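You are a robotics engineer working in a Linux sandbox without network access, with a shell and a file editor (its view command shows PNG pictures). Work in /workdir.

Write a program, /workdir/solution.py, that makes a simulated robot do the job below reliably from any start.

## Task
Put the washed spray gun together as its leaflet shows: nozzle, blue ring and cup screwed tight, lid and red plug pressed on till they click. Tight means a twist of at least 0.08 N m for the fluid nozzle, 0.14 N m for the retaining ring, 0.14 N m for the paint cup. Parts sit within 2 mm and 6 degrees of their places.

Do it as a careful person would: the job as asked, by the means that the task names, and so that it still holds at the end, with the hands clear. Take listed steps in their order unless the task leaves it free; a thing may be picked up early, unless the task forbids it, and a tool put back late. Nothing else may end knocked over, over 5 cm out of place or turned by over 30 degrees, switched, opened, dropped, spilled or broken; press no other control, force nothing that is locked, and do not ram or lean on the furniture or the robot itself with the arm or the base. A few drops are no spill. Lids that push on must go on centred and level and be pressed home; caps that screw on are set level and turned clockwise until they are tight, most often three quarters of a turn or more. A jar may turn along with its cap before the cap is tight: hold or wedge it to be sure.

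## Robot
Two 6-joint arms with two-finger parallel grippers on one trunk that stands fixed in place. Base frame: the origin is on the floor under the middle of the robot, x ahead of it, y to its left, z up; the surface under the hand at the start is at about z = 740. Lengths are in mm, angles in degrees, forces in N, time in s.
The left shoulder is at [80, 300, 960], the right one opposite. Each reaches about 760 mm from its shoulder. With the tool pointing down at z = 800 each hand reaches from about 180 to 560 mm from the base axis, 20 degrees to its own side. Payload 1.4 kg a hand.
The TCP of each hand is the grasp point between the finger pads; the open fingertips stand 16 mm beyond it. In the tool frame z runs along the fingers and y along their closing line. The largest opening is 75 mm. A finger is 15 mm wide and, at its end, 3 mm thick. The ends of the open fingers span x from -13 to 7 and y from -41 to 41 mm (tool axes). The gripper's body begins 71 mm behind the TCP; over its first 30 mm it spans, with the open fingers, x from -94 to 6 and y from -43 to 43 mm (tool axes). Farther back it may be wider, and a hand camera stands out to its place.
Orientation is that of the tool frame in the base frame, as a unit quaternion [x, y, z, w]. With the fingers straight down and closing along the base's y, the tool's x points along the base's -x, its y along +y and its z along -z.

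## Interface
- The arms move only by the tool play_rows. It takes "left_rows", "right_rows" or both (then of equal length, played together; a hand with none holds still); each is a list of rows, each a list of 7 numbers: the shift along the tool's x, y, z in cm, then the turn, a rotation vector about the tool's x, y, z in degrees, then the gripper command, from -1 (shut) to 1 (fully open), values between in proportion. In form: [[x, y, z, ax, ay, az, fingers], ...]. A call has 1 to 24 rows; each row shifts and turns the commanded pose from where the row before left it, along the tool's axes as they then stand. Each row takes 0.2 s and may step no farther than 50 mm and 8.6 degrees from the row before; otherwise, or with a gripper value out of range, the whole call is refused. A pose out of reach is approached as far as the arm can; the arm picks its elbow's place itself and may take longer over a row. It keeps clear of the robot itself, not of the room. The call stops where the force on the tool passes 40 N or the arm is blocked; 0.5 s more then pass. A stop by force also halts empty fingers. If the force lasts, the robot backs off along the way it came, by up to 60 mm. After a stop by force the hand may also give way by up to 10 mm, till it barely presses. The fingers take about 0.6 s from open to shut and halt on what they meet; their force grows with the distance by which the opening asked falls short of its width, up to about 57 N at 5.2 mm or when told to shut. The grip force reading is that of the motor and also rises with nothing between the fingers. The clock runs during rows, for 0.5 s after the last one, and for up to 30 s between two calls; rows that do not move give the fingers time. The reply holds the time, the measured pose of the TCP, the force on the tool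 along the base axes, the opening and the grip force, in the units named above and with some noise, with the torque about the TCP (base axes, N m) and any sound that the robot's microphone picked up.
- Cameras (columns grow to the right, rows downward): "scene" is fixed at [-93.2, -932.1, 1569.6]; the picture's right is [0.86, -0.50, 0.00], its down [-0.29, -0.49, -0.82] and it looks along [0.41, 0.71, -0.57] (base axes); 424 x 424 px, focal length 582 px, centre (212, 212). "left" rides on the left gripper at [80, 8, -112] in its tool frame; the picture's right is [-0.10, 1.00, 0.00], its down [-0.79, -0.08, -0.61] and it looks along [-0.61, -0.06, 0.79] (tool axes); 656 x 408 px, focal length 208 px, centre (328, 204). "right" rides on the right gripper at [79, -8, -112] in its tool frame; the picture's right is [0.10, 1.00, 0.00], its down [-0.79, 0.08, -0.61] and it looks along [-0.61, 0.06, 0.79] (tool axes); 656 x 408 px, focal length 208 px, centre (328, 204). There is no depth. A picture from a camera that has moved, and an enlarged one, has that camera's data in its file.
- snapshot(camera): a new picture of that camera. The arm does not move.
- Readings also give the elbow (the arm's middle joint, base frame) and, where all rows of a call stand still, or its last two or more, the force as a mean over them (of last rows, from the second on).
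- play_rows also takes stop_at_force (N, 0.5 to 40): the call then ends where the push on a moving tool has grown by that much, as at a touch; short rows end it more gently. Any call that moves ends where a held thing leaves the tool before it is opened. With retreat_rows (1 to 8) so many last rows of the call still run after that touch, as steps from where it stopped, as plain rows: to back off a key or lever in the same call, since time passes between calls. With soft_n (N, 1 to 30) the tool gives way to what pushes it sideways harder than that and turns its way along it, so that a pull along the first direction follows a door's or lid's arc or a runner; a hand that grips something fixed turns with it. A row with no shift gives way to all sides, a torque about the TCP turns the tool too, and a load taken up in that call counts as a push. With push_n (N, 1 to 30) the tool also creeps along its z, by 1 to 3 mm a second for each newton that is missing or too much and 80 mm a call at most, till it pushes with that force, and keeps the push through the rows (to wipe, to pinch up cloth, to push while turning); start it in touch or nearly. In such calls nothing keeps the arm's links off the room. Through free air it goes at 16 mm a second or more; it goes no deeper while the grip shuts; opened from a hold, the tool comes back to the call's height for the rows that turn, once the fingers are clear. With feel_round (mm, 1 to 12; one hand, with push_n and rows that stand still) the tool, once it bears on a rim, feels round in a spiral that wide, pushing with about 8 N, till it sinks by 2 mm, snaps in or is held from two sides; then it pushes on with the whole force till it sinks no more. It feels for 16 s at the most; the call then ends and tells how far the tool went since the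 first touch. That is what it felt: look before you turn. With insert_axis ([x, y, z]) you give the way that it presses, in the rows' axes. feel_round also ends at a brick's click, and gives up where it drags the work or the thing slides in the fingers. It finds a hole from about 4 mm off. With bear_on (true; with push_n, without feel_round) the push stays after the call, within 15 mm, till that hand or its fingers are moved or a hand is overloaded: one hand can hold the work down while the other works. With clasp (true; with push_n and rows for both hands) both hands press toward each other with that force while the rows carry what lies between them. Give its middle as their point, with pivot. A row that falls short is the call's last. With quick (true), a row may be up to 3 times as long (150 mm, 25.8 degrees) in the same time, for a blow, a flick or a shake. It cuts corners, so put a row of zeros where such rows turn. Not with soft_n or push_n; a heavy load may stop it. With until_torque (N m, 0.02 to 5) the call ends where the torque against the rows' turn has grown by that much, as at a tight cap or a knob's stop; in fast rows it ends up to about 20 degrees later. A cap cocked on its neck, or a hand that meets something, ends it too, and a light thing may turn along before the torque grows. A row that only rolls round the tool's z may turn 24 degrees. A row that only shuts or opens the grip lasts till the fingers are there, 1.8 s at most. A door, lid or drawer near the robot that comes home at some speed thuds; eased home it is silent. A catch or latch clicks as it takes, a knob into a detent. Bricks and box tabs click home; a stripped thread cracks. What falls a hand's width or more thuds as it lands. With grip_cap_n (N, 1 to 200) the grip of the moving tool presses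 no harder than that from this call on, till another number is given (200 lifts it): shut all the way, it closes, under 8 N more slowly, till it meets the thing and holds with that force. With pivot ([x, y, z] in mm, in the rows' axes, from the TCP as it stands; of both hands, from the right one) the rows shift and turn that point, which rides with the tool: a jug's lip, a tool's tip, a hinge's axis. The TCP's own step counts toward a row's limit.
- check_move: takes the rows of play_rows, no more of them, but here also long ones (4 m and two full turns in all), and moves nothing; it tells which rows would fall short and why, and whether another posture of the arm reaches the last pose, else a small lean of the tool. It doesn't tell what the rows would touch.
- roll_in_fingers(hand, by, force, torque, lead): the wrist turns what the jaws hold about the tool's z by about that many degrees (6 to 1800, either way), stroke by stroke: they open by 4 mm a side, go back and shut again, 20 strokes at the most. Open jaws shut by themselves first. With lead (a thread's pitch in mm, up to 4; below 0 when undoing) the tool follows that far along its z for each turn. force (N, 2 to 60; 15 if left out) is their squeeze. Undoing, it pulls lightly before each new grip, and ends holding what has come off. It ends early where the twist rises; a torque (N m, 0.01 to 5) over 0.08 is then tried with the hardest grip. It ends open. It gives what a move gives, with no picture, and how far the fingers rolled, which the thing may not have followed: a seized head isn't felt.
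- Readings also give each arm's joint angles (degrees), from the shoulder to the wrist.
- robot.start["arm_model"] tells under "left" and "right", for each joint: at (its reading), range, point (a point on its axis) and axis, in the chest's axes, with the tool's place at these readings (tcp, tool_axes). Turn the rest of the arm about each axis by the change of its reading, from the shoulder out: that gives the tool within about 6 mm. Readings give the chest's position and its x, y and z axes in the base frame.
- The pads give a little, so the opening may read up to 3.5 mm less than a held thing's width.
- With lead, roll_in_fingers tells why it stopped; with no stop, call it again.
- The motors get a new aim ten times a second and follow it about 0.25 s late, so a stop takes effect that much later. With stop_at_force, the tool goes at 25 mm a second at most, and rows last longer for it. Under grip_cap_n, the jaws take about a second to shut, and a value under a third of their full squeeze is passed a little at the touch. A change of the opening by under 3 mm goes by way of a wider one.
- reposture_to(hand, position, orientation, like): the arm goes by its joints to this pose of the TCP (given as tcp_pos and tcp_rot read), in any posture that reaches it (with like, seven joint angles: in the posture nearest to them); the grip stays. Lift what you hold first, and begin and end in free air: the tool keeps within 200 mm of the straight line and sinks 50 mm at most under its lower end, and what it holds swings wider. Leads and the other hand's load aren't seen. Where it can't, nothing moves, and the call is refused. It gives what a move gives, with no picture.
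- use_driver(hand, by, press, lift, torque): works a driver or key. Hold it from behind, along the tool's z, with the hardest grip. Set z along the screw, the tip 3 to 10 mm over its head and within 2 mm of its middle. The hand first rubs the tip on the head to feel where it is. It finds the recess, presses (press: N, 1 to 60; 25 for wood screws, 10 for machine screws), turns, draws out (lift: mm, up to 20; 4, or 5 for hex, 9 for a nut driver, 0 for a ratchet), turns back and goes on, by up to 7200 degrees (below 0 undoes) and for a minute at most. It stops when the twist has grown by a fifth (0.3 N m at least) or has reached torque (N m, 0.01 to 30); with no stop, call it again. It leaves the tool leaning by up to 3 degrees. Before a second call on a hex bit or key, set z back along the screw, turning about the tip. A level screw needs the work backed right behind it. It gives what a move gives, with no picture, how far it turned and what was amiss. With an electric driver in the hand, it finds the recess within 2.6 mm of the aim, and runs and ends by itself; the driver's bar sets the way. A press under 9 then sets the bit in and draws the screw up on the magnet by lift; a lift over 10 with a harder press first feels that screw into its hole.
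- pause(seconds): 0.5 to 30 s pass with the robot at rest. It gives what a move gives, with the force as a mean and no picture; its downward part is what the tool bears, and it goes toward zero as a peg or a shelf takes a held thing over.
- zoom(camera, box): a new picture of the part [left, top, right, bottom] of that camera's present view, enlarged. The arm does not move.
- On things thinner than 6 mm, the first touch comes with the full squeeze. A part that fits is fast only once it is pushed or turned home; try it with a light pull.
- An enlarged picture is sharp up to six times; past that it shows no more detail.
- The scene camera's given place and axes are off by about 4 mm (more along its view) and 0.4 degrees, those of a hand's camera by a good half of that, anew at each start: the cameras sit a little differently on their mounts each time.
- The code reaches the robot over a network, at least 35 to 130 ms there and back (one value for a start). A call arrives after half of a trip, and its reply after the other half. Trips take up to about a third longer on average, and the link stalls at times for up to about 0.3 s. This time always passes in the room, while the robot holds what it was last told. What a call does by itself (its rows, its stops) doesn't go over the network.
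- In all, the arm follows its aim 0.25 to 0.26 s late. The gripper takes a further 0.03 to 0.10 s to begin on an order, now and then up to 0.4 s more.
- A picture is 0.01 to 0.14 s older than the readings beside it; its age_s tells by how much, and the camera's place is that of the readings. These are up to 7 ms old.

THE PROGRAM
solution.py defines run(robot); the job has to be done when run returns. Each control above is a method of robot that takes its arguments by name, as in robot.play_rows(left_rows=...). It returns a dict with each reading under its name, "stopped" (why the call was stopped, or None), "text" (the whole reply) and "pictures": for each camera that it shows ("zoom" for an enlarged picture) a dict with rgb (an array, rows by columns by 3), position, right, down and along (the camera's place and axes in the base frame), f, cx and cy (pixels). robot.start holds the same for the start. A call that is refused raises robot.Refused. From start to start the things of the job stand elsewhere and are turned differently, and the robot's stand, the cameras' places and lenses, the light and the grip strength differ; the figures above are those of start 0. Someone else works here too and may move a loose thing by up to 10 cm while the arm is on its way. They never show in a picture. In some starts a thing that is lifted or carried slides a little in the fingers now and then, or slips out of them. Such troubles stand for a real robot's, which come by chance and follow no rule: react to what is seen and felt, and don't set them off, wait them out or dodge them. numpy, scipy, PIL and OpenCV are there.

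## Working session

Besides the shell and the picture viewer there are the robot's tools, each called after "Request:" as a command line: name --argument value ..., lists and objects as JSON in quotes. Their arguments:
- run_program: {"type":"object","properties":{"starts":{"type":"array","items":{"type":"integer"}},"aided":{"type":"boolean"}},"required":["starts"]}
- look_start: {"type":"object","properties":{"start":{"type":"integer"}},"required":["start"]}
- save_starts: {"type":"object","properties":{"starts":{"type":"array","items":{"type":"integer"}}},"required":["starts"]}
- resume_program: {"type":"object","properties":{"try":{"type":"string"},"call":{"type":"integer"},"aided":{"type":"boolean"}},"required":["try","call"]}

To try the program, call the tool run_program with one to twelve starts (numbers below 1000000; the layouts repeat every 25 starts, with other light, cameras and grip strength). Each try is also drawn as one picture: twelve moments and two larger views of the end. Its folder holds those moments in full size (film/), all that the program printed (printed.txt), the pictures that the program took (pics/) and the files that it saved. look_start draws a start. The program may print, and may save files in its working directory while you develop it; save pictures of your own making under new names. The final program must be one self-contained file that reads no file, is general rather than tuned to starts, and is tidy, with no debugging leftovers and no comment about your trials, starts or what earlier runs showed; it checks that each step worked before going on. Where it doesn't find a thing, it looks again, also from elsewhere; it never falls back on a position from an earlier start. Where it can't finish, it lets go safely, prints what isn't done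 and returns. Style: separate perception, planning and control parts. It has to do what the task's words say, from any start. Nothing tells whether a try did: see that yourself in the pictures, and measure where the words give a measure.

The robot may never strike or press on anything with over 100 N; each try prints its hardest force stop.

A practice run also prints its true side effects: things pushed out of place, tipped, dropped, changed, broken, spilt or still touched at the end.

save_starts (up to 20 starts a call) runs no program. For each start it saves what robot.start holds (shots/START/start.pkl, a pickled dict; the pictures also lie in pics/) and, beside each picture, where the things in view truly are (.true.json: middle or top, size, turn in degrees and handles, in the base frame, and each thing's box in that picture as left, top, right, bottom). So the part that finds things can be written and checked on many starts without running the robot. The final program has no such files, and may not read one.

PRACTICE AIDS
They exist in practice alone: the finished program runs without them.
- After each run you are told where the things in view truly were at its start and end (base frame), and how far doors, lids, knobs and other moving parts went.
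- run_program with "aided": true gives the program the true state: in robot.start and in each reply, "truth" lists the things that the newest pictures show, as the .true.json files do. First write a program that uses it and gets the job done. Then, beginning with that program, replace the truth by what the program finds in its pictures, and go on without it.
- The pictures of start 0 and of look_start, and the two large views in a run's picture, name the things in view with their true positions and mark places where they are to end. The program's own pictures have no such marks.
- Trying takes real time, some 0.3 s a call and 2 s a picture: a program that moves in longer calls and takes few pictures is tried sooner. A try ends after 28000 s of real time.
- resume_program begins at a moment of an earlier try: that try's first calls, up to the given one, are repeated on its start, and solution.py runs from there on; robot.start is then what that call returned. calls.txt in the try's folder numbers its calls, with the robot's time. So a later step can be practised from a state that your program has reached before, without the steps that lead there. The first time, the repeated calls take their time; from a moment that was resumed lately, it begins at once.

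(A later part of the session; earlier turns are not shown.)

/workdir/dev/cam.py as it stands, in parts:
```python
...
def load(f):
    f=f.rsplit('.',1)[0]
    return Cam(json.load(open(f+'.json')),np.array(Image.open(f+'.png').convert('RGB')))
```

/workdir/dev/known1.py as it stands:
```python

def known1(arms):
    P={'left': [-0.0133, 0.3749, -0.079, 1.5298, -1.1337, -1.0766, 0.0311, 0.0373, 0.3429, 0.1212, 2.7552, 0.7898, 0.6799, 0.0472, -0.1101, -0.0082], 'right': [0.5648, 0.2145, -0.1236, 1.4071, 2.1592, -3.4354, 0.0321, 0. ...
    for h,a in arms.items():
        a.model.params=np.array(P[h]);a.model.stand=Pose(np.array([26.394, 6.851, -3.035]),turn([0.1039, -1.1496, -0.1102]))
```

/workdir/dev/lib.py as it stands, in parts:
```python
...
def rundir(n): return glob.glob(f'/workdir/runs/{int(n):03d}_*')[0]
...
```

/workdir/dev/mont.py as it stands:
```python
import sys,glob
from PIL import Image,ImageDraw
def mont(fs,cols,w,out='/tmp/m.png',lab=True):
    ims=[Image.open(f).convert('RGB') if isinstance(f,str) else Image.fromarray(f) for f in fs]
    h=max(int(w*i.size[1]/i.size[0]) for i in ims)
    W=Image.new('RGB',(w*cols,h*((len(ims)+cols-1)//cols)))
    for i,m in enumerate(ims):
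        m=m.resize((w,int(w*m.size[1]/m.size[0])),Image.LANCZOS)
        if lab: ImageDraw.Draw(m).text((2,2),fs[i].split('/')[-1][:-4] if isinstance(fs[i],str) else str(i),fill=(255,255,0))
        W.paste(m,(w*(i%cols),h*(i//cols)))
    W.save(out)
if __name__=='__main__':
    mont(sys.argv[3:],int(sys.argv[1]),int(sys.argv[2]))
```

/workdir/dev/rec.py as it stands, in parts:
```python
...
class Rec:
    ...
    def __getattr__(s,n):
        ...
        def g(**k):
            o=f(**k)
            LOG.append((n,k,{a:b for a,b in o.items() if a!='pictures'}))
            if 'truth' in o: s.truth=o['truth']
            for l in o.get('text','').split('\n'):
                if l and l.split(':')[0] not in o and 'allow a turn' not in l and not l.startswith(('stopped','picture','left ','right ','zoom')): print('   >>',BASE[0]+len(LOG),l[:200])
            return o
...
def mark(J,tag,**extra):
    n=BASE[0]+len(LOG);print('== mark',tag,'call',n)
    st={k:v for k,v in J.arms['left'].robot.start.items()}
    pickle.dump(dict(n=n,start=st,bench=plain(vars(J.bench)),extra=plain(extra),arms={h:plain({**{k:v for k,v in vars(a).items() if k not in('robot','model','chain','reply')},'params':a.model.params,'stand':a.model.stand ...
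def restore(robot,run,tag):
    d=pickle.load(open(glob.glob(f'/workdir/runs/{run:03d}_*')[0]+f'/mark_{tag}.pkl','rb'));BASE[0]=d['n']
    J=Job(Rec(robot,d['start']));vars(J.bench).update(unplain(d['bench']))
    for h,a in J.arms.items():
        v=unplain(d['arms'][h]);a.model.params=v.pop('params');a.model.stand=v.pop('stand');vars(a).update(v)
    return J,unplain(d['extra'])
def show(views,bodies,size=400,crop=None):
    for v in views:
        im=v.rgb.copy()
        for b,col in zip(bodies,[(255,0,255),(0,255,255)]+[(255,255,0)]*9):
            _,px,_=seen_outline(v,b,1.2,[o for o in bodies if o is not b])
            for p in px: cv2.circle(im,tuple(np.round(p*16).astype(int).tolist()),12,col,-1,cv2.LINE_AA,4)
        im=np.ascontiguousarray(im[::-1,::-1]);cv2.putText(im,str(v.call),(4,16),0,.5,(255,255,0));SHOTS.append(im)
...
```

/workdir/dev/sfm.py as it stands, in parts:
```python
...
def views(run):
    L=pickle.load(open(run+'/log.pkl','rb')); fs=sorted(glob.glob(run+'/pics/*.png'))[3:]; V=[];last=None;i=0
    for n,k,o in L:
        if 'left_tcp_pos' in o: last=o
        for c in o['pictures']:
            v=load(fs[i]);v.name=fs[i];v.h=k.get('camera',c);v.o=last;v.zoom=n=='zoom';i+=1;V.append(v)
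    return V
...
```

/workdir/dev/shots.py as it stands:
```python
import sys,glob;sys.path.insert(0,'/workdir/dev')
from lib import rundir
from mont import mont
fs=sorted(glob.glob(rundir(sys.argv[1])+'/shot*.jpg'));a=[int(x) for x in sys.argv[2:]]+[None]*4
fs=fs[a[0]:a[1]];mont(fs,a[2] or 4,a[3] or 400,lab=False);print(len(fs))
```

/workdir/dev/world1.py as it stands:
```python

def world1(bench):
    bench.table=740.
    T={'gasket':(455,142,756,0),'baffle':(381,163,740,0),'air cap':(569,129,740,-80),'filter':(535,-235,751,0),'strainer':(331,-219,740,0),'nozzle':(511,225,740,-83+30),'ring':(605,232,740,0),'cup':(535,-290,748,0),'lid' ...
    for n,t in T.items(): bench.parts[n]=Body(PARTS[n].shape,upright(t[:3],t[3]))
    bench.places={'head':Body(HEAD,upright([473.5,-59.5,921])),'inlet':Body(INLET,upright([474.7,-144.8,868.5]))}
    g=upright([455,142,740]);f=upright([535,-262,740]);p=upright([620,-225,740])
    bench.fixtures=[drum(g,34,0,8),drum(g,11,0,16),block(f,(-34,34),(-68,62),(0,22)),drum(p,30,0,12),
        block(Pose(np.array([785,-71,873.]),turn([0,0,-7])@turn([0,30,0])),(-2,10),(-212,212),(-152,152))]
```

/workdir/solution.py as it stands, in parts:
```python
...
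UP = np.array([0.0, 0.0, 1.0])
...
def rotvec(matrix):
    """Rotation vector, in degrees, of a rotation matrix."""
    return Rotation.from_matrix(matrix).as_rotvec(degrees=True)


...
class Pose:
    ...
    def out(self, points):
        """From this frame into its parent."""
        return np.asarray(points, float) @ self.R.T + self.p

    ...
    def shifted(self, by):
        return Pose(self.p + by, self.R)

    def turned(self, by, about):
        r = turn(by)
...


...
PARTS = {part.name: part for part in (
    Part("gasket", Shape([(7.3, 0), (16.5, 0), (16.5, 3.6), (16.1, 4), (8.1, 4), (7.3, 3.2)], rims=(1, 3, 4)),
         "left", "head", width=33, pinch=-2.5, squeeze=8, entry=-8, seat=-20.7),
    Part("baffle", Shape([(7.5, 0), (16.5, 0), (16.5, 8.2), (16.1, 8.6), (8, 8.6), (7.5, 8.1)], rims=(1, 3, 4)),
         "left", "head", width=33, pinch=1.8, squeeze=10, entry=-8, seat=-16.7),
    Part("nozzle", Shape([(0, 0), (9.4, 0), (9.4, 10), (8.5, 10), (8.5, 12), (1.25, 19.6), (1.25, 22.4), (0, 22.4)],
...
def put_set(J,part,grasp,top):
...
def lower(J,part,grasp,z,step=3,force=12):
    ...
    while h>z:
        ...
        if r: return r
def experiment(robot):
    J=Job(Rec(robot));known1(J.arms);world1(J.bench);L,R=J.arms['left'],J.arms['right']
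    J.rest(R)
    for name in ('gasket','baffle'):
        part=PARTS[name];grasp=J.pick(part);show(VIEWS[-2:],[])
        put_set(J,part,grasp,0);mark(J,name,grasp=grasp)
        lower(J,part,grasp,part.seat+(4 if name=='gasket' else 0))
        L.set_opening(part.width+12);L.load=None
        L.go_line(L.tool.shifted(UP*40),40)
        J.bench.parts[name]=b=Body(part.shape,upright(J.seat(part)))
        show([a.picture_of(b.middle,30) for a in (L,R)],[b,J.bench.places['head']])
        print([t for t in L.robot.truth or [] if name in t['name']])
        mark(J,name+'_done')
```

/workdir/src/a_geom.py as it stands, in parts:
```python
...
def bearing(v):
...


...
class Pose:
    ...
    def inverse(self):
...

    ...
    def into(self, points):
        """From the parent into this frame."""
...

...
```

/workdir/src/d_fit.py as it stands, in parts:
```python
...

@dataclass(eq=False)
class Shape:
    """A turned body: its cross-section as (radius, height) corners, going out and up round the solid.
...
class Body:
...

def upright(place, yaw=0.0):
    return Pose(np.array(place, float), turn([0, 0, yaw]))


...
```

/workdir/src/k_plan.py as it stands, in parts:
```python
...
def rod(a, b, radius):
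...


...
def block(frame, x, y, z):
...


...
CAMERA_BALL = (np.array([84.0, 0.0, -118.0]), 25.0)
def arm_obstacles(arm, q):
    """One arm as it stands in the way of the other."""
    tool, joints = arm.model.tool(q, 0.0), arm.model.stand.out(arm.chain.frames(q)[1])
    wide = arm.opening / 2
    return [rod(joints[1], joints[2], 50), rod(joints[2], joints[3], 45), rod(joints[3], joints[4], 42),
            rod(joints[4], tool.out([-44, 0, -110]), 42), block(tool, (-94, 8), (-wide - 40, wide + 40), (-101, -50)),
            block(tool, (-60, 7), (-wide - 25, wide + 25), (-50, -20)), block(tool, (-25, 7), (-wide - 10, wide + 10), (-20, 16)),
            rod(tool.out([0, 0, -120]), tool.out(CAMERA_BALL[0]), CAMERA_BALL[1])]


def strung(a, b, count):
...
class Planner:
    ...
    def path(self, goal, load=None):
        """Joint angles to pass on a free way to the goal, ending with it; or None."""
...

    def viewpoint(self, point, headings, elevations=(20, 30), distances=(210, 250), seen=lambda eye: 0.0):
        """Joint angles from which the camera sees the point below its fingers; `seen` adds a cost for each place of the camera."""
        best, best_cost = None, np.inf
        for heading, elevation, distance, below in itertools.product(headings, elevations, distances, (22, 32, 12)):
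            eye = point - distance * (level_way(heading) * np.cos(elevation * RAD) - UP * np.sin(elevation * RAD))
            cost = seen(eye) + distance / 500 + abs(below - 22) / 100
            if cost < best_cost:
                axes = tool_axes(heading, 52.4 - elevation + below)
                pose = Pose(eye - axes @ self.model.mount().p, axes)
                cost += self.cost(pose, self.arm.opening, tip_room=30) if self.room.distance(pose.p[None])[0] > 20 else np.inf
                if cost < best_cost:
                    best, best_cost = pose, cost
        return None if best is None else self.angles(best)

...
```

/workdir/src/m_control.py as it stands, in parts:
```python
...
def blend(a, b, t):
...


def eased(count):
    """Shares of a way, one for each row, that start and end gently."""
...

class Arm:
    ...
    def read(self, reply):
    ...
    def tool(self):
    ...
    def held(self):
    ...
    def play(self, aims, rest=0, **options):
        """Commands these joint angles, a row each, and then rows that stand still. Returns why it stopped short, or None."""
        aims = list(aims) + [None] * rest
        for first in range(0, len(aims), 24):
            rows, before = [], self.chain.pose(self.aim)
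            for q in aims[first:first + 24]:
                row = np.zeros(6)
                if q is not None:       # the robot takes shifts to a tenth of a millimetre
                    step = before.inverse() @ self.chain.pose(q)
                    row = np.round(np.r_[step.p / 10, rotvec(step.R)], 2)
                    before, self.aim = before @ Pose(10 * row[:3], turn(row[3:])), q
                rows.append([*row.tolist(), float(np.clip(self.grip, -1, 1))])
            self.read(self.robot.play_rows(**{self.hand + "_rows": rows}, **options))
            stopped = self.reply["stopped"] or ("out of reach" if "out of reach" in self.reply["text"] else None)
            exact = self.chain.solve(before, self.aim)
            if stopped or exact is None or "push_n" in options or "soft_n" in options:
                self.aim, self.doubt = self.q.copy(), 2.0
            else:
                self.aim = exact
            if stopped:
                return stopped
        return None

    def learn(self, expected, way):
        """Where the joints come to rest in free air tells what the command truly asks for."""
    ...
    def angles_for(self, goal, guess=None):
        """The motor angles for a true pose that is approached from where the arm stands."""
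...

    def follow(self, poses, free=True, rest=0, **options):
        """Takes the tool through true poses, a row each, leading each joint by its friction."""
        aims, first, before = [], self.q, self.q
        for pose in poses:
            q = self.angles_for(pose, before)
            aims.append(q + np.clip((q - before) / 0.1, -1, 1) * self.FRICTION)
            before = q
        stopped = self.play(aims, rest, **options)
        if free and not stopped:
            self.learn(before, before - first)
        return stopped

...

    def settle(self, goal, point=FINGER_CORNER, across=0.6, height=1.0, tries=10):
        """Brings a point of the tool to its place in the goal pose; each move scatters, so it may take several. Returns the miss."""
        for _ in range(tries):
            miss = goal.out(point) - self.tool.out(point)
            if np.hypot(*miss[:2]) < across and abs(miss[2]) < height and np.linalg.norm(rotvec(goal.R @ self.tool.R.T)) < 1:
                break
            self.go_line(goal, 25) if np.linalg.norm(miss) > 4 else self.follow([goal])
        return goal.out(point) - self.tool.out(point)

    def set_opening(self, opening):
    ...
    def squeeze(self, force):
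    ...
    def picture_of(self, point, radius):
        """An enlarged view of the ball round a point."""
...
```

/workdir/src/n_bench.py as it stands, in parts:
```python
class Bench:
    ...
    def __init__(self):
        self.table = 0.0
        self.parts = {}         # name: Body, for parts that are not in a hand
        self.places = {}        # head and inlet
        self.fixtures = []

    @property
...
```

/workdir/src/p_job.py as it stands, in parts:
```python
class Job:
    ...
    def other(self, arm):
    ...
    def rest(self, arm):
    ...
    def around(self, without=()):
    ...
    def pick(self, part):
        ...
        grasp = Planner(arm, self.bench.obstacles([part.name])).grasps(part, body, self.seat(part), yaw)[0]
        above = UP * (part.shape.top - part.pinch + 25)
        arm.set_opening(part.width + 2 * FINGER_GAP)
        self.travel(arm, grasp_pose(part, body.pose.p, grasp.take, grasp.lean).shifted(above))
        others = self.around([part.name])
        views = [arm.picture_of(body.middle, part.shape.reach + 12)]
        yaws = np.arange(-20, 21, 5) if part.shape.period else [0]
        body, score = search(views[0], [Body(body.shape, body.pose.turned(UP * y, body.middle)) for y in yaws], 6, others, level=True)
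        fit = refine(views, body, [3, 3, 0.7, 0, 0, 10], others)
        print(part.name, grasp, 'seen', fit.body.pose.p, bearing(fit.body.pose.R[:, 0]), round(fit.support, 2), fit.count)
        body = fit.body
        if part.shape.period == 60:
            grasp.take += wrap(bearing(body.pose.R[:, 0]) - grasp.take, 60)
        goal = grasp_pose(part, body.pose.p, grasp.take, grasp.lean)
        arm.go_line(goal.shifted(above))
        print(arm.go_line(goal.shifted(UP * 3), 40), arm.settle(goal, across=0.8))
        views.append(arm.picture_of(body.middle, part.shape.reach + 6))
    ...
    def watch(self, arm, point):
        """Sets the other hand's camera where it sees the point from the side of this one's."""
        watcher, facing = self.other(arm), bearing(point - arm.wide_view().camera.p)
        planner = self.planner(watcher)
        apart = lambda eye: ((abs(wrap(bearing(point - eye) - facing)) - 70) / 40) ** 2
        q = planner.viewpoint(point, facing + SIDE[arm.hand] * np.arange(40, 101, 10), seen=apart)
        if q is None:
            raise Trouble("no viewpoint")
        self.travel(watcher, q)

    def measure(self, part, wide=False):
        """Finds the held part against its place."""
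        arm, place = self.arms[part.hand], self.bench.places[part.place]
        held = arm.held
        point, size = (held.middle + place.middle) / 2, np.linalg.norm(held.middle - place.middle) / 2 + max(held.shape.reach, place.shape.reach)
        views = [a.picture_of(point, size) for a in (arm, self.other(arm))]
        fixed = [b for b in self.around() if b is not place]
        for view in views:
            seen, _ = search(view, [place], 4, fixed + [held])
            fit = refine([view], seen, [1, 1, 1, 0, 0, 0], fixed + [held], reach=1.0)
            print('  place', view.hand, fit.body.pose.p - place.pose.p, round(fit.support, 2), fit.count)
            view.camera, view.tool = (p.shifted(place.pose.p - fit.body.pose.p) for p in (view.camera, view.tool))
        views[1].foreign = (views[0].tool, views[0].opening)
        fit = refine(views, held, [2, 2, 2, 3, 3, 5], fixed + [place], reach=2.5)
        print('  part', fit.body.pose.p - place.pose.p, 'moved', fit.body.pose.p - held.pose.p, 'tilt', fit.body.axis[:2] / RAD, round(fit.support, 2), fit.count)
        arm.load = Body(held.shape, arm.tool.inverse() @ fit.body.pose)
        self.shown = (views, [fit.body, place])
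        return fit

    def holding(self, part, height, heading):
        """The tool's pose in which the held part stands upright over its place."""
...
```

View /tmp/m.png

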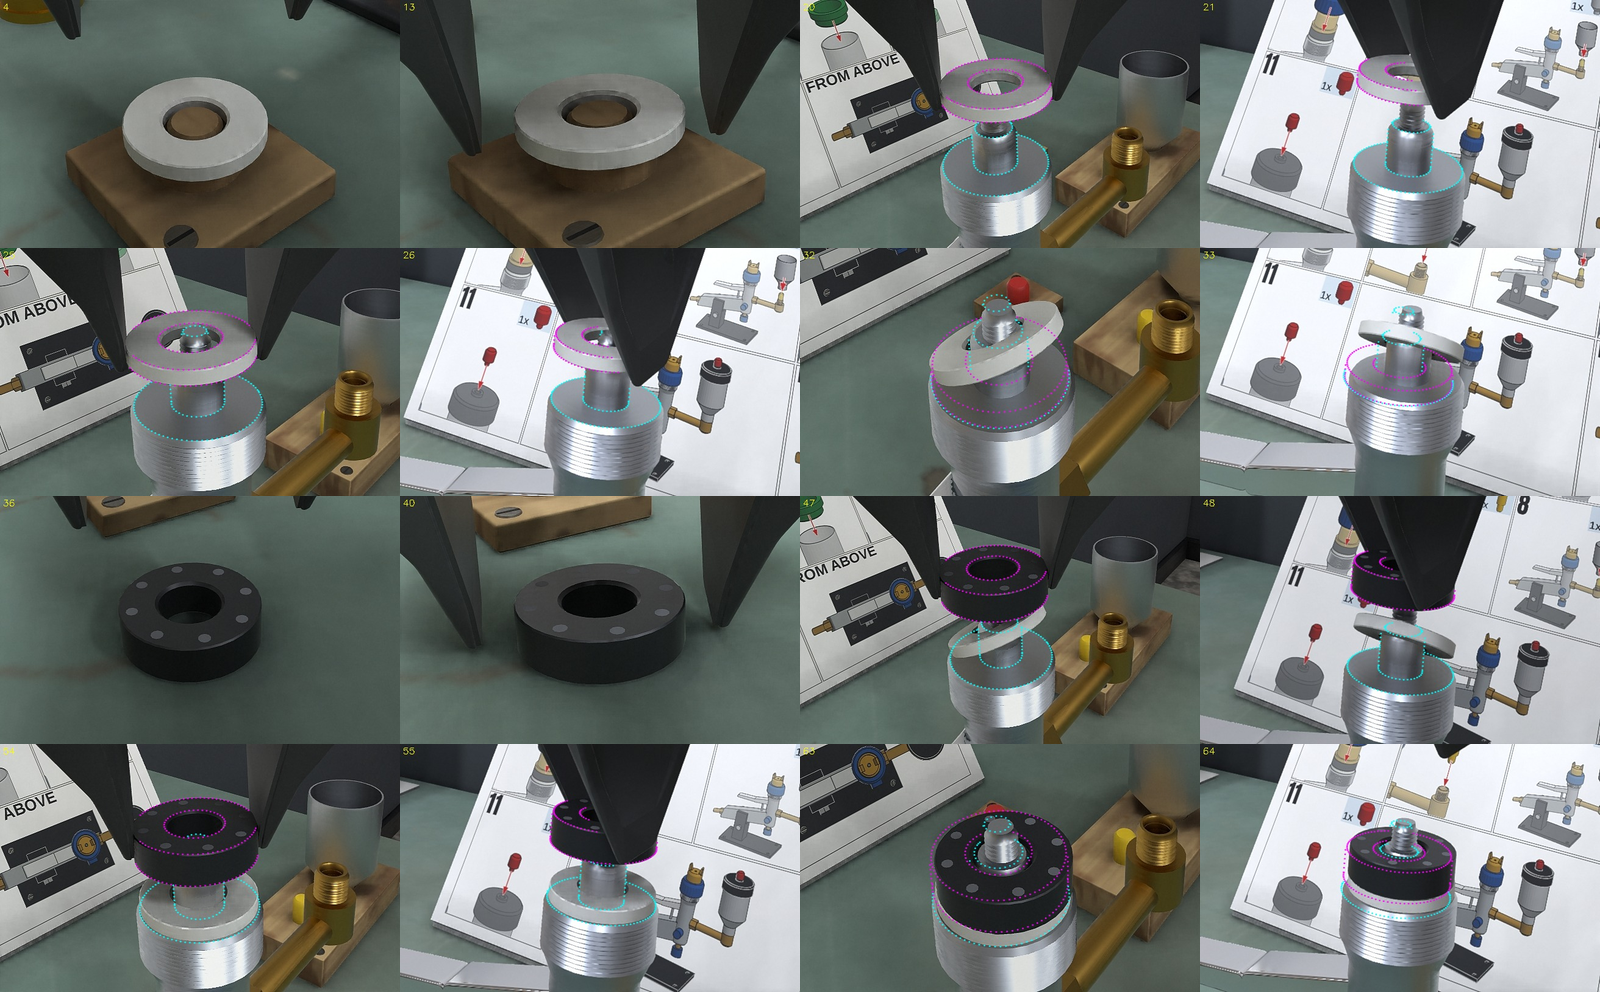

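```bash
cd /workdir; cat > /tmp/a.py <<'E'
import sys;sys.path.insert(0,'/workdir/dev')
from lib import *
D=pickle.load(open(rundir(14)+'/log.pkl','rb'))
for i in (27,28,29):
    n,k,r=D['log'][i-1];print(k);print(r['text'] if i==29 else r['text'][:300]);print(list(r.keys()) if i==29 else '')
E
python3 /tmp/a.py; ls runs/014*/film
```

```text
{'left_rows': [[0.18, -0.25, 0.2, -0.22, 0.47, 0.14, -1.0], [-0.09, 0.02, 0.05, 0.14, -0.42, 0.16, -1.0], [0.06, 0.0, 0.08, -0.01, 0.03, 0.01, -1.0]], 'stop_at_force': 12}
t: 34.9
left_tcp_pos: [472.6, -64.7, 937.0]
left_tcp_rot: [0.322, 0.904, -0.101, 0.261]
left_force: [3.7, -3.8, 1.4]
left_wrist_torque: [0.05, 0.03, -0.02]
left_opening: 32.3
left_gripper_force: 10.4
left_joint angles: [41.4, 45.0, 0.0, 55.0, 47.4, 90.4, 2.0]
left_elbow: [215.0, 163.0, 1147.0]
right

{'left_rows': [[0.18, -0.02, 0.15, -0.13, 0.36, -0.17, -1.0], [-0.07, 0.02, 0.03, 0.14, -0.37, 0.16, -1.0], [0.05, 0.0, 0.08, -0.01, 0.02, 0.01, -1.0]], 'stop_at_force': 12}
t: 36.2
left_tcp_pos: [473.6, -65.1, 938.2]
left_tcp_rot: [0.322, 0.903, -0.101, 0.264]
left_force: [-2.8, 1.9, -1.7]
left_wrist_torque: [0.03, 0.02, 0.0]
left_opening: 32.3
left_gripper_force: 11.1
left_joint angles: [41.4, 45.1, 0.0, 54.7, 47.4, 90.4, 2.0]
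left_elbow: [215.1, 163.0, 1145.8]
right_

{'left_rows': [[0.14, -0.03, 0.21, -0.12, 0.18, -0.17, -1.0], [-0.03, 0.03, -0.03, 0.12, -0.19, 0.16, -1.0], [0.05, 0.0, 0.08, 0.0, 0.01, 0.01, -1.0]], 'stop_at_force': 12}
t: 37.0
left_tcp_pos: [473.6, -65.1, 938.3]
left_tcp_rot: [0.322, 0.903, -0.101, 0.264]
left_force: [-2.3, 2.5, -0.9]
left_wrist_torque: [0.04, -0.02, 0.0]
left_opening: 32.3
left_gripper_force: 11.6
left_joint angles: [41.4, 45.1, 0.0, 54.7, 47.4, 90.4, 2.0]
left_elbow: [215.1, 163.0, 1145.8]
left hand out of reach, approached as far as the arm can: row 1 (row 1: the arm would meet the other arm; short by 3.0 mm and 0.0 degrees)
right_tcp_pos: [375.7, -75.3, 1013.4]
right_tcp_rot: [-0.087, 0.883, 0.097, 0.451]
right_force: [-1.9, 0.1, -0.6]
right_wrist_torque: [-0.02, 0.04, -0.07]
right_opening: 74.9
right_gripper_force: 0.0
right_joint angles: [41.3, -10.5, 0.0, 121.1, 16.8, 109.1, 20.5]
right_elbow: [39.0, -318.0, 1220.0]
left joints allow a turn about the tool's z of: [0.0, -120.0]
chest position: [-0.0, 0.0, 960.0]
chest axes: [[1.0, 0.0, 0.0], [0.0, 1.0, 0.0], [0.0, 0.0, 1.0]]
['stopped', 'text', 't', 'left_tcp_pos', 'left_tcp_rot', 'left_force', 'left_wrist_torque', 'left_opening', 'left_gripper_force', 'left_joint angles', 'left_elbow', 'left hand out of reach, approached as far as the arm can', 'right_tcp_pos', 'right_tcp_rot', 'right_force', 'right_wrist_torque', 'right_opening', 'right_gripper_force', 'right_joint angles', 'right_elbow', "left joints allow a turn about the tool's z of", 'chest position', 'chest axes', 'truth']
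00_0s.png
01_6s.png
02_18s.png
03_24s.png
04_29s.png
05_35s.png
06_46s.png
07_53s.png
08_59s.png
09_65s.png
10_78s.png
11_78s.png
```

View /workdir/runs/014_start1/film.png

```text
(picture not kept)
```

```bash
cd /workdir; python3 - <<'E'
s=open('/workdir/src/k_plan.py').read()
s=s.replace('''    """One arm as it stands in the way of the other."""''','''    """One arm as it stands in the way of the other, with the berth that the robot keeps between them."""''')
s=s.replace('''    return [rod(joints[1], joints[2], 50),''','''    solids = [rod(joints[1], joints[2], 50),''')
s=s.replace('''            rod(joints[4], tool.out([-44, 0, -110]), 42), block(tool, (-94, 8), (-wide - 40, wide + 40), (-101, -50)),
            block(tool, (-60, 7), (-wide - 25, wide + 25), (-50, -20)), block(tool, (-25, 7), (-wide - 10, wide + 10), (-20, 16)),
            rod(tool.out([0, 0, -120]), tool.out(CAMERA_BALL[0]), CAMERA_BALL[1])]
''','''              rod(joints[4], tool.out([-44, 0, -110]), 42), block(tool, (-94, 8), (-wide - 40, wide + 40), (-101, -50)),
              block(tool, (-60, 7), (-wide - 25, wide + 25), (-50, -20)), block(tool, (-25, 7), (-wide - 10, wide + 10), (-20, 16)),
              rod(tool.out([0, 0, -120]), tool.out(CAMERA_BALL[0]), CAMERA_BALL[1])]
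    return [replace(solid, pad=solid.pad + 25) for solid in solids]
''')
s=s.replace("distances=(210, 250)","distances=(240, 280)")
open('/workdir/src/k_plan.py','w').write(s)
s=open('/workdir/src/m_control.py').read()
a=s.index("    def follow(");b=s.index("    def settle")
s=s[:a]+'''    def follow(self, poses, start=None, free=True, rest=0, **options):
        """Takes the tool through true poses, a row each, leading each joint by its friction."""
        aims, first = [], self.q if start is None else self.angles_for(start)
        before = first
        for pose in poses:
            q = self.angles_for(pose, before)
            aims.append(q + np.clip(4 * (q - before) / max(np.abs(q - before).max(), 0.2), -1, 1) * self.FRICTION)
            before = q
        stopped = self.play(aims, rest, **options)
        if free and not stopped:
            self.learn(before, before - first)
        return stopped

    def go_line(self, goal, speed=100.0, start=None, **options):
        """A straight move at about this speed (mm a second)."""
        start = start or self.tool
        count = max(np.linalg.norm(goal.p - start.p) / (0.2 * speed), np.linalg.norm(rotvec(goal.R @ start.R.T)) / 6)
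        return self.follow([blend(start, goal, t) for t in eased(int(np.ceil(count + 1.5)))], start, **options)

    def go_round(self, start, point, angle, sink=0.0, step=6.0, **options):
        """Turns the tool from the start pose about the upright through a point, sinking as it goes."""
        shares = eased(int(np.ceil(abs(angle) / step + 1.5)))
        return self.follow([start.turned(UP * angle * t, point).shifted(-UP * sink * t) for t in shares], start, **options)

'''+s[b:]
s=s.replace('''("out of reach" if "out of reach" in self.reply["text"] else None)''','''next((line for line in self.reply["text"].splitlines() if "out of reach" in line), None)''')
open('/workdir/src/m_control.py','w').write(s)
s=open('/workdir/src/p_job.py').read()
s=s.replace('''        planner = self.planner(watcher)
        apart''','''        if watcher.opening > 10:
            watcher.set_opening(4)
        planner = self.planner(watcher)
        apart''')
open('/workdir/src/p_job.py','w').write(s)
s=open('/workdir/dev/rec.py').read()
s=s.replace("if l and l.split(':')[0] not in o and 'allow a turn' not in l and not l.startswith(('stopped','picture','left ','right ','zoom')):","if l and not l.startswith(('t:','left_','right_','chest','stopped','picture','zoom')) and 'allow a turn' not in l:")
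open('/workdir/dev/rec.py','w').write(s)
s=open('/workdir/dev/x.py').read()
s=s[:s.index("def experiment")]
s+='''def tr(J,name):
    t=[t for t in J.arms['left'].robot.truth or [] if name in t['name']]
    return t and (t[0]['centre'],t[0]['yaw'],t[0]['tilt'],t[0]['foot_top_z'])
'''
open('/workdir/dev/x0.py','w').write(s)
E
cat > build.sh <<'E'
cd /workdir; cat src/*.py dev/rec.py dev/known1.py dev/world1.py dev/x0.py ${1:-dev/x.py} > solution.py; python3 -c "import ast;ast.parse(open('/workdir/solution.py').read())"
E
cat > dev/x.py <<'E'
def experiment(robot):
    J,_=restore(robot,14,'baffle_done');L,R=J.arms['left'],J.arms['right']
    R.go_line(R.tool.shifted(np.array([-60,-60,0.])));J.rest(R)
    part=PARTS['nozzle'];grasp=J.pick(part);show(VIEWS[-2:],[])
    put_set(J,part,grasp,0);mark(J,'nozzle',grasp=grasp)
    lower(J,part,grasp,-9,step=1.5,force=10)
    J.measure(part);show(*J.shown);print(tr(J,'nozzle'))
    mark(J,'nozzle_on',grasp=grasp)
E
sh build.sh
```

```text
(no output)
```

Request:
resume_program --try "014_start1" --call 64 --aided true

```text
start 1: the program ran to its end; ended at 124 s after 36 calls; force stops 0; side effects: gun nozzle is still touched; picture: runs/015_start1/film.png
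truly, at the start (base frame, mm): head gasket middle [455.0, 142.0, 758.0], turned -90.0 degrees; air baffle middle [381.0, 163.0, 744.0], turned -104.0 degrees; air cap middle [569.0, 129.0, 757.0], turned -80.0 degrees; stick filter middle [535.0, -235.0, 765.0], turned -90.0 degrees; paint strainer middle [331.0, -219.0, 750.0], turned -86.0 degrees; fluid nozzle middle [511.0, 225.0, 751.0], turned -83.0 degrees; retaining ring middle [605.0, 232.0, 752.0], turned -81.0 degrees; paint cup middle [535.0, -290.0, 790.0], turned -90.0 degrees; cup lid middle [360.0, -335.0, 751.0], turned -95.0 degrees; vent plug middle [620.0, -225.0, 755.0], turned -90.0 degrees; holly diamond middle [500.0, 300.0, 746.0], turned -7.0 degrees; walnut diamond middle [495.0, 370.0, 746.0], turned 5.0 degrees; walnut diamond middle [610.0, 300.0, 746.0], turned 3.0 degrees; holly diamond middle [605.0, 370.0, 746.0], turned -4.0 degrees; padauk square middle [705.0, 295.0, 746.0], turned -95.0 degrees; candle stand top middle [590.0, 545.0, 753.0], turned -90.0 degrees
truly, at the end (base frame, mm): head gasket middle [475.0, -60.0, 902.0], turned -97.0 degrees; air baffle middle [475.0, -60.0, 908.0], turned -127.0 degrees; air cap middle [569.0, 129.0, 757.0], turned -80.0 degrees; paint strainer middle [331.0, -219.0, 750.0], turned -86.0 degrees; fluid nozzle middle [475.0, -60.0, 928.0], turned -132.0 degrees; retaining ring middle [605.0, 232.0, 752.0], turned -81.0 degrees; paint cup middle [535.0, -290.0, 790.0], turned -90.0 degrees; cup lid middle [360.0, -335.0, 751.0], turned -95.0 degrees; vent plug middle [620.0, -225.0, 755.0], turned -90.0 degrees; spray gun leaflet middle [785.0, -71.0, 873.0], turned -96.0 degrees; holly diamond middle [500.0, 300.0, 746.0], turned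 -7.0 degrees; walnut diamond middle [610.0, 300.0, 746.0], turned 3.0 degrees
   >> 69 5.56 times; it has an f, cx and cy of its own
nozzle Grasp(take=np.float64(7.000000000000007), lean=35, put=np.float64(-41.00394072815993), span=(np.float64(-91.00394072815993), np.float64(8.996059271840068))) seen [509.54 225.04 740.54] -53.02319396476692 0.8 368
None [ 0.02  0.54 -0.51]
   >> 73 5.96 times; it has an f, cx and cy of its own
 low [510.19 225.99 740.26] 0.82 362
 settle [ 0.41 -0.54  0.12]
 opening 18.2 16.0 [-0.1 -0.2  3.8]
 lift None None 18.2
   >> 83 3.45 times; it has an f, cx and cy of its own
   >> 84 5.96 times; it has an f, cx and cy of its own
  place left [ 1.47 -2.16  4.03] 0.49 60
  place right [ 1.03 -0.58  0.07] 0.82 106
  part [ 1.78 -1.04  5.62] moved [ 1.64 -1.38 -0.55] tilt [-1.76 -0.19] 0.51 283
   >> 88 3.60 times; it has an f, cx and cy of its own
   >> 89 6.00 times; it has an f, cx and cy of its own
  place left [ 1.6  -1.99  3.87] 0.47 54
  place right [ 0.81 -0.86  0.31] 0.79 102
  part [-0.13 -0.28  3.71] moved [-0.5  -0.09 -0.02] tilt [-0.64 -0.47] 0.53 287
== mark nozzle call 89
   down 2.2 [-0.77  0.44  0.73] [-1.2  1.3 -0.4] 18.2 None
   down 0.7 [-0.41 -0.31 -1.5 ] [ 4.9 -4.1  0.4] 18.2 None
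   down -0.8 [-0.38 -0.38 -1.8 ] [ 2.  -0.8 -0.3] 18.2 None
   down -2.3 [-0.08 -0.49 -3.7 ] [ 2.2 -1.2 -1.5] 18.6 None
   down -3.8 [ 0.06 -0.5  -3.8 ] [ 5.  -4.6  2.6] 18.2 None
   down -5.3 [ 0.03 -0.37 -4.41] [ 3.2 -4.7  4.6] 18.2 None
   down -6.8 [ 0.1  -0.39 -5.22] [-1.7  0.5  2.8] 18.2 None
   down -8.3 [ 0.16 -0.41 -5.42] [ 0.9 -2.4  7.1] 18.6 None
   down -9 [ 0.21 -0.21 -5.51] [-1.1 -0.1  5.9] 18.6 None
   >> 99 4.00 times; it has an f, cx and cy of its own
   >> 100 5.96 times; it has an f, cx and cy of its own
  place left [ 1.01 -1.09  2.3 ] 0.84 10
  place right [ 2.16 -0.08  4.18] 0.67 29
  part [ 0.2  -0.14 -7.63] moved [-0.01  0.08 -2.12] tilt [-1.08  1.66] 0.56 357
([475.0, -60.0, 928.0], -132.0, 0, [916.0, 939.0])
== mark nozzle_on call 100
```

```bash
cd /workdir; sed -i "s/and 'allow a turn' not in l:/and 'allow a turn' not in l and 'cx and cy' not in l:/" dev/rec.py; python3 dev/shots.py 15
```

```text
8
```

View /tmp/m.png

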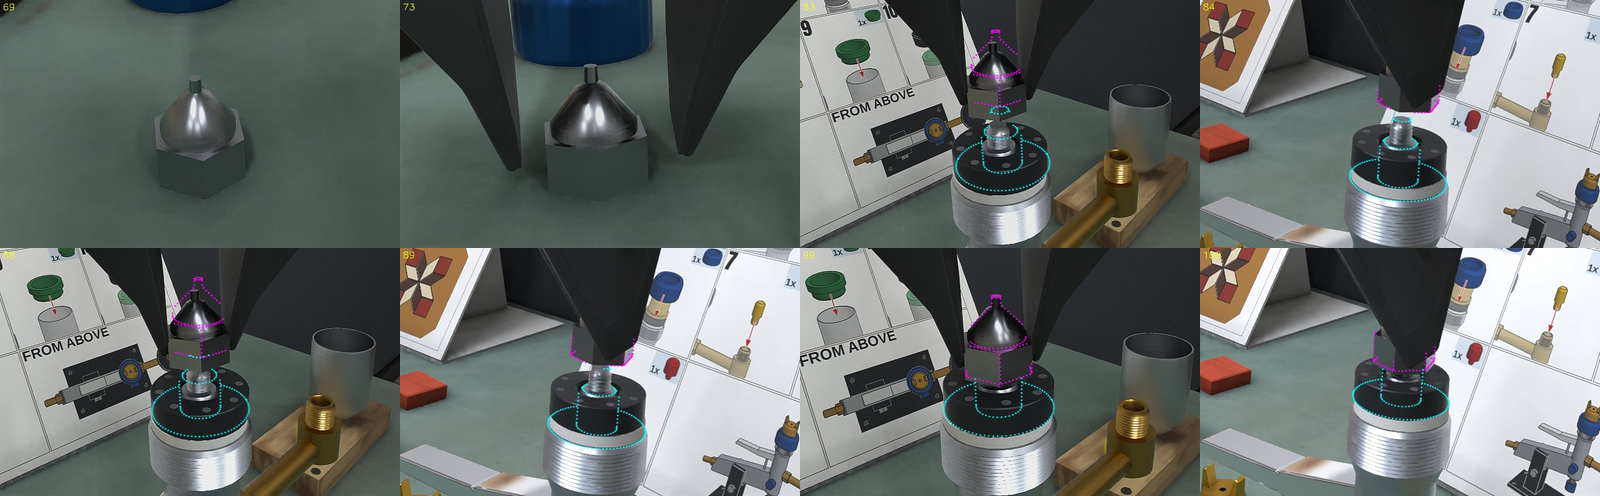

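```bash
cd /workdir; python3 - <<'E'
s=open('/workdir/src/d_fit.py').read()
s=s.replace('''def upright(place, yaw=0.0):''','''class Stack:
    """Bodies that sit on one another and are fitted as one shape."""
    period = 0.0

    def __init__(self, members):
        self.members = members
        self.bottom = min(m.pose.p[2] + m.shape.bottom for m in members)
        self.top = max(m.pose.p[2] + m.shape.top for m in members)
        self.radius = max(m.shape.radius for m in members)
        self.middle = np.array([0, 0, (self.bottom + self.top) / 2])
        self.reach = np.hypot(self.radius, (self.top - self.bottom) / 2)

    def hides(self, local, eye, core=False, but=None):
        hidden = np.zeros(len(local), bool)
        for m in self.members:
            if m is not but:
                hidden |= m.shape.hides(m.pose.into(local), m.pose.into(eye), core)
        return hidden

    def outline(self, eye, spacing):
        points, ways = [], []
        for m in self.members:
            local, along = m.shape.outline(m.pose.into(eye), spacing)
            seen = ~self.hides(m.pose.out(local), eye, core=True, but=m)
            points.append(m.pose.out(local[seen]))
            ways.append(along[seen] @ m.pose.R.T)
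        return np.vstack(points), np.vstack(ways)


def upright(place, yaw=0.0):''')
s=s.replace("@dataclass\nclass Body:","@dataclass(eq=False)\nclass Body:")
open('/workdir/src/d_fit.py','w').write(s)
s=open('/workdir/src/n_bench.py').read()
s=s.replace('''        self.fixtures = []
''','''        self.fitted = []        # names of the parts that are on the gun
        self.fixtures = []

    def stack(self, place):
        """A place on the gun with the parts that are on it."""
        base = self.places[place]
        on_it = [self.parts[name] for name in self.fitted if PARTS[name].place == place]
        return Body(Stack([Body(b.shape, base.pose.inverse() @ b.pose) for b in [base] + on_it]), base.pose)
''')
open('/workdir/src/n_bench.py','w').write(s)
s=open('/workdir/src/p_job.py').read()
s=s.replace("arm, place = self.arms[part.hand], self.bench.places[part.place]\n        held = arm.held","arm, place = self.arms[part.hand], self.bench.stack(part.place)\n        held = arm.held")
s=s.replace("fixed = [b for b in self.around() if b is not place]","fixed = [b for b in self.around() if np.hypot(*(b.pose.p - place.pose.p)[:2]) > 10]")
s=s.replace("        views[1].foreign = (views[0].tool, views[0].opening)\n        fit = refine","        fit = refine")
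s=s.replace("        for view in views:\n            seen, _","        for view in views:\n            if view is views[1]:\n                view.foreign = (views[0].tool, views[0].opening)\n            seen, _")
open('/workdir/src/p_job.py','w').write(s)
E
cat > dev/x.py <<'E'
def experiment(robot):
    J,e=restore(robot,15,'nozzle_on');L,R=J.arms['left'],J.arms['right'];grasp=e['grasp'];J.bench.fitted=['gasket','baffle']
    part=PARTS['nozzle'];J.measure(part);show(*J.shown)
    J.rest(R)
    axis=J.bench.places['head'].pose.p;z=-5.;hd=grasp.put
    for k in range(22):
        start=J.holding(part,z-1.5,hd);to=-71
        r=L.go_round(start,axis,to-hd,0.25,free=False,until_torque=0.1)
        print(k,'turn',L.held.pose.p-axis,round(bearing(np.cross(L.tool.R[:,1],UP)),1),L.force,L.torque,L.opening,tr(J,'nozzle'),r and r[:150])
        if r: break
        z-=.25
        L.set_opening(28);start=J.holding(part,z,to);hd=-11
        L.go_round(start,axis,hd-to,step=8)
        m=L.settle(J.holding(part,z,hd),L.load.pose.p,across=1,height=1.2)
        L.squeeze(20)
    J.rest(R);L.picture_of(axis,25);show(VIEWS[-1:],[]);print(tr(J,'nozzle'))
    mark(J,'nozzle_tight',grasp=grasp)
E
sh build.sh
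```

```text
(no output)
```

Request:
resume_program --try "015_start1" --call 100 --aided true

```text
start 1: the program ran to its end; ended at 340 s after 98 calls; force stops 0; side effects: gun baffle is still touched; gun nozzle is still touched; picture: runs/016_start1/film.png
truly, at the start (base frame, mm): head gasket middle [455.0, 142.0, 758.0], turned -90.0 degrees; air baffle middle [381.0, 163.0, 744.0], turned -104.0 degrees; air cap middle [569.0, 129.0, 757.0], turned -80.0 degrees; stick filter middle [535.0, -235.0, 765.0], turned -90.0 degrees; paint strainer middle [331.0, -219.0, 750.0], turned -86.0 degrees; fluid nozzle middle [511.0, 225.0, 751.0], turned -83.0 degrees; retaining ring middle [605.0, 232.0, 752.0], turned -81.0 degrees; paint cup middle [535.0, -290.0, 790.0], turned -90.0 degrees; cup lid middle [360.0, -335.0, 751.0], turned -95.0 degrees; vent plug middle [620.0, -225.0, 755.0], turned -90.0 degrees; holly diamond middle [500.0, 300.0, 746.0], turned -7.0 degrees; walnut diamond middle [495.0, 370.0, 746.0], turned 5.0 degrees; walnut diamond middle [610.0, 300.0, 746.0], turned 3.0 degrees; holly diamond middle [605.0, 370.0, 746.0], turned -4.0 degrees; padauk square middle [705.0, 295.0, 746.0], turned -95.0 degrees; candle stand top middle [590.0, 545.0, 753.0], turned -90.0 degrees
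truly, at the end (base frame, mm): head gasket middle [475.0, -60.0, 902.0], turned -100.0 degrees; air baffle middle [475.0, -60.0, 908.0], turned -66.0 degrees; air cap middle [569.0, 129.0, 757.0], turned -80.0 degrees; stick filter middle [535.0, -235.0, 765.0], turned -90.0 degrees; paint strainer middle [331.0, -219.0, 750.0], turned -86.0 degrees; fluid nozzle middle [475.0, -60.0, 925.0], turned -118.0 degrees; retaining ring middle [605.0, 232.0, 752.0], turned -81.0 degrees; paint cup middle [535.0, -290.0, 790.0], turned -90.0 degrees; cup lid middle [360.0, -335.0, 751.0], turned -95.0 degrees; vent plug middle [620.0, -225.0, 755.0], turned -90.0 degrees; spray gun leaflet middle [785.0, -71.0, 873.0], turned -96.0 degrees; holly diamond middle [500.0, 300.0, 746.0], turned -7.0 degrees; walnut diamond middle [610.0, 300.0, 746.0], turned 3.0 degrees
-0.6] [-0.03 -0.1   0.08] 18.6 ([475.0, -60.0, 927.0], 140.0, 0, [916.0, 939.0]) None
2 turn [-0.01  0.17 -7.57] -70.4 [ 5.2 -4.1  4.5] [0.15 0.12 0.06] 18.6 ([475.0, -60.0, 927.0], 80.0, 0, [916.0, 938.0]) None
3 turn [ 0.24  0.43 -9.51] -70.8 [-5.9  3.1 -0.5] [ 0.08 -0.11  0.02] 18.6 ([475.0, -60.0, 927.0], 20.0, 0, [916.0, 938.0]) None
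4 turn [ 0.18  0.95 -9.61] -70.8 [-8.1  5.   0.2] [-0.03 -0.17  0.06] 18.6 ([475.0, -60.0, 927.0], -40.0, 0, [916.0, 938.0]) None
5 turn [-0.28  1.39 -9.53] -70.6 [-5.5  2.3  0.4] [ 0.12 -0.08  0.07] 18.6 ([475.0, -60.0, 927.0], -100.0, 0, [915.0, 938.0]) None
6 turn [ 0.78 -0.79 -9.97] -71.1 [-7.1  3.5  0.4] [-0.06 -0.19  0.06] 18.6 ([475.0, -60.0, 926.0], -161.0, 0, [915.0, 938.0]) None
7 turn [-0.06  1.07 -9.83] -70.7 [-7.   3.5 -0.6] [ 0.05 -0.09  0.06] 18.6 ([475.0, -60.0, 926.0], 139.0, 0, [915.0, 938.0]) None
8 turn [ 0.38 -0.21 -8.33] -71.0 [-7.4  4.8 -0.2] [-0.04 -0.15  0.07] 18.2 ([475.0, -60.0, 926.0], 79.0, 0, [915.0, 937.0]) None
9 turn [ 0.34  0.29 -9.01] -70.9 [-8.6  4.4  0. ] [-0.06 -0.15  0.06] 18.6 ([475.0, -60.0, 926.0], 19.0, 0, [915.0, 937.0]) None
10 turn [ 0.62 -0.69 -8.35] -70.9 [-7.   4.9  0.4] [ 0.   -0.08  0.04] 18.2 ([475.0, -60.0, 926.0], -41.0, 0, [915.0, 937.0]) None
11 turn [  0.41   0.3  -10.33] -70.8 [-7.4  2.1 -0.2] [ 0.14 -0.13  0.08] 18.6 ([475.0, -60.0, 926.0], -100.0, 0, [914.0, 937.0]) None
12 turn [ 0.35 -0.69 -9.26] -70.7 [-6.4  4.7  0.5] [ 0.06 -0.06  0.05] 18.2 ([475.0, -60.0, 925.0], -161.0, 0, [914.0, 937.0]) None
13 turn [ 0.39  0.31 -9.44] -71.1 [-3.5  0.3  0.3] [ 0.01 -0.17  0.03] 18.6 ([475.0, -60.0, 925.0], 139.0, 0, [914.0, 937.0]) None
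14 turn [  0.34  -0.1  -10.25] -70.9 [-6.9  3.8 -0.1] [-0.05 -0.21  0.06] 18.2 ([475.0, -60.0, 925.0], 80.0, 0, [914.0, 936.0]) None
15 turn [ 0.35 -0.28 -9.98] -70.8 [-6.1  3.8  0.6] [-0.03 -0.09  0.06] 18.2 ([475.0, -60.0, 925.0], 19.0, 0, [914.0, 936.0]) None
16 turn [  0.12   0.1  -10.03] -70.9 [-6.7  4.8  0.3] [-0.02 -0.21  0.08] 18.2 ([475.0, -60.0, 925.0], -41.0, 0, [914.0, 936.0]) None
17 turn [ -0.     0.89 -11.13] -70.5 [-7.3  5.1 -0.8] [ 0.1  -0.28  0.1 ] 18.6 ([475.0, -60.0, 925.0], -100.0, 0, [913.0, 936.0]) None
18 turn [ 0.24  0.36 -9.86] -27.8 [-1.2  2.2 -1.2] [ 0.03 -0.03 -0.1 ] 18.2 ([475.0, -60.0, 925.0], -118.0, 0, [913.0, 936.0]) stopped in row 5 (left hand): the torque grew by the amount asked; the commanded pose is now the measured one
([475.0, -60.0, 925.0], -118.0, 0, [913.0, 936.0])
== mark nozzle_tight call 198
```

```bash
cd /workdir; cat > dev/x.py <<'E'
def experiment(robot):
    J,e=restore(robot,16,'nozzle_tight');L,R=J.arms['left'],J.arms['right'];grasp=e['grasp']
    part=PARTS['nozzle'];axis=J.bench.places['head'].pose.p
    hd=lambda:bearing(np.cross(L.tool.R[:,1],UP))
    L.set_opening(28);L.go_line(L.tool.shifted(UP*3));L.squeeze(200)
    for t in (.08,.12,.16,.2,.3,.4,.6,.8):
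        r=L.go_round(L.tool,axis,-15,step=1.5,free=False,until_torque=t)
        a=(round(hd(),1),L.torque,L.opening,tr(J,'nozzle'),r and r[:100])
        L.play([],rest=4)
        print(t,*a,L.torque,L.force)
        if hd()<-75: break
E
sh build.sh
```

```text
(no output)
```

Request:
resume_program --try "016_start1" --call 198 --aided true

```text
start 1: the program ran to its end; ended at 371 s after 19 calls; force stops 0; side effects: gun nozzle is still touched; picture: runs/017_start1/film.png
truly, at the start (base frame, mm): head gasket middle [455.0, 142.0, 758.0], turned -90.0 degrees; air baffle middle [381.0, 163.0, 744.0], turned -104.0 degrees; air cap middle [569.0, 129.0, 757.0], turned -80.0 degrees; stick filter middle [535.0, -235.0, 765.0], turned -90.0 degrees; paint strainer middle [331.0, -219.0, 750.0], turned -86.0 degrees; fluid nozzle middle [511.0, 225.0, 751.0], turned -83.0 degrees; retaining ring middle [605.0, 232.0, 752.0], turned -81.0 degrees; paint cup middle [535.0, -290.0, 790.0], turned -90.0 degrees; cup lid middle [360.0, -335.0, 751.0], turned -95.0 degrees; vent plug middle [620.0, -225.0, 755.0], turned -90.0 degrees; holly diamond middle [500.0, 300.0, 746.0], turned -7.0 degrees; walnut diamond middle [495.0, 370.0, 746.0], turned 5.0 degrees; walnut diamond middle [610.0, 300.0, 746.0], turned 3.0 degrees; holly diamond middle [605.0, 370.0, 746.0], turned -4.0 degrees; padauk square middle [705.0, 295.0, 746.0], turned -95.0 degrees; candle stand top middle [590.0, 545.0, 753.0], turned -90.0 degrees
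truly, at the end (base frame, mm): head gasket middle [475.0, -60.0, 902.0], turned -100.0 degrees; air baffle middle [475.0, -60.0, 908.0], turned -66.0 degrees; air cap middle [569.0, 129.0, 757.0], turned -80.0 degrees; stick filter middle [535.0, -235.0, 765.0], turned -90.0 degrees; paint strainer middle [331.0, -219.0, 750.0], turned -86.0 degrees; fluid nozzle middle [475.0, -60.0, 925.0], turned -131.0 degrees; retaining ring middle [605.0, 232.0, 752.0], turned -81.0 degrees; paint cup middle [535.0, -290.0, 790.0], turned -90.0 degrees; cup lid middle [360.0, -335.0, 751.0], turned -95.0 degrees; vent plug middle [620.0, -225.0, 755.0], turned -90.0 degrees; spray gun leaflet middle [785.0, -71.0, 873.0], turned -96.0 degrees; holly diamond middle [500.0, 300.0, 746.0], turned -7.0 degrees; walnut diamond middle [610.0, 300.0, 746.0], turned 3.0 degrees
0.08 -28.7 [ 0.08  0.02 -0.08] 17.9 ([475.0, -60.0, 925.0], -119.0, 0, [913.0, 936.0]) stopped in row 4 (left hand): the torque grew by the amount asked; the commanded pose is now the mea [ 0.04 -0.04 -0.08] [-3.4  3.6 -1.8]
0.12 -31.1 [0.12 0.   0.01] 17.9 ([475.0, -60.0, 925.0], -121.0, 0, [913.0, 936.0]) stopped in row 4 (left hand): the torque grew by the amount asked; the commanded pose is now the mea [ 0.03 -0.02 -0.03] [-2.8  1.  -2.4]
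0.16 -35.4 [ 0.11 -0.08 -0.03] 17.9 ([475.0, -60.0, 925.0], -125.0, 0, [913.0, 936.0]) stopped in row 5 (left hand): the torque grew by the amount asked; the commanded pose is now the mea [ 0.08 -0.05  0.  ] [ 1.8 -1.6 -0.2]
0.2 -41.6 [ 0.2  -0.06  0.07] 17.9 ([475.0, -60.0, 925.0], -131.0, 0, [913.0, 936.0]) stopped in row 7 (left hand): the torque grew by the amount asked; the commanded pose is now the mea [ 0.17 -0.12  0.09] [-0.8 -1.  -0.1]
0.3 -41.9 [ 0.08  0.   -0.02] 17.9 ([475.0, -60.0, 925.0], -131.0, 0, [913.0, 936.0]) stopped in row 4 (left hand): the torque grew by the amount asked; the commanded pose is now the mea [ 0.1   0.02 -0.01] [ 0.6 -0.2  1.5]
0.4 -42.2 [ 0.11 -0.05  0.05] 17.9 ([475.0, -60.0, 925.0], -131.0, 0, [913.0, 936.0]) stopped in row 4 (left hand): the torque grew by the amount asked; the commanded pose is now the mea [0.06 0.05 0.04] [ 3.2 -3.5  2.8]
0.6 -42.7 [ 0.1  -0.22  0.07] 17.9 ([475.0, -60.0, 925.0], -131.0, 0, [913.0, 936.0]) stopped in row 4 (left hand): the torque grew by the amount asked; the commanded pose is now the mea [ 0.09 -0.23  0.17] [-3.1  0.8  0.6]
0.8 -45.0 [ 0.12 -0.24  0.14] 18.2 ([475.0, -60.0, 925.0], -131.0, 0, [913.0, 936.0]) stopped in row 7 (left hand): the torque grew by the amount asked; the commanded pose is now the mea [ 0.17 -0.15  0.32] [ 2.9 -3.5  2.1]
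```

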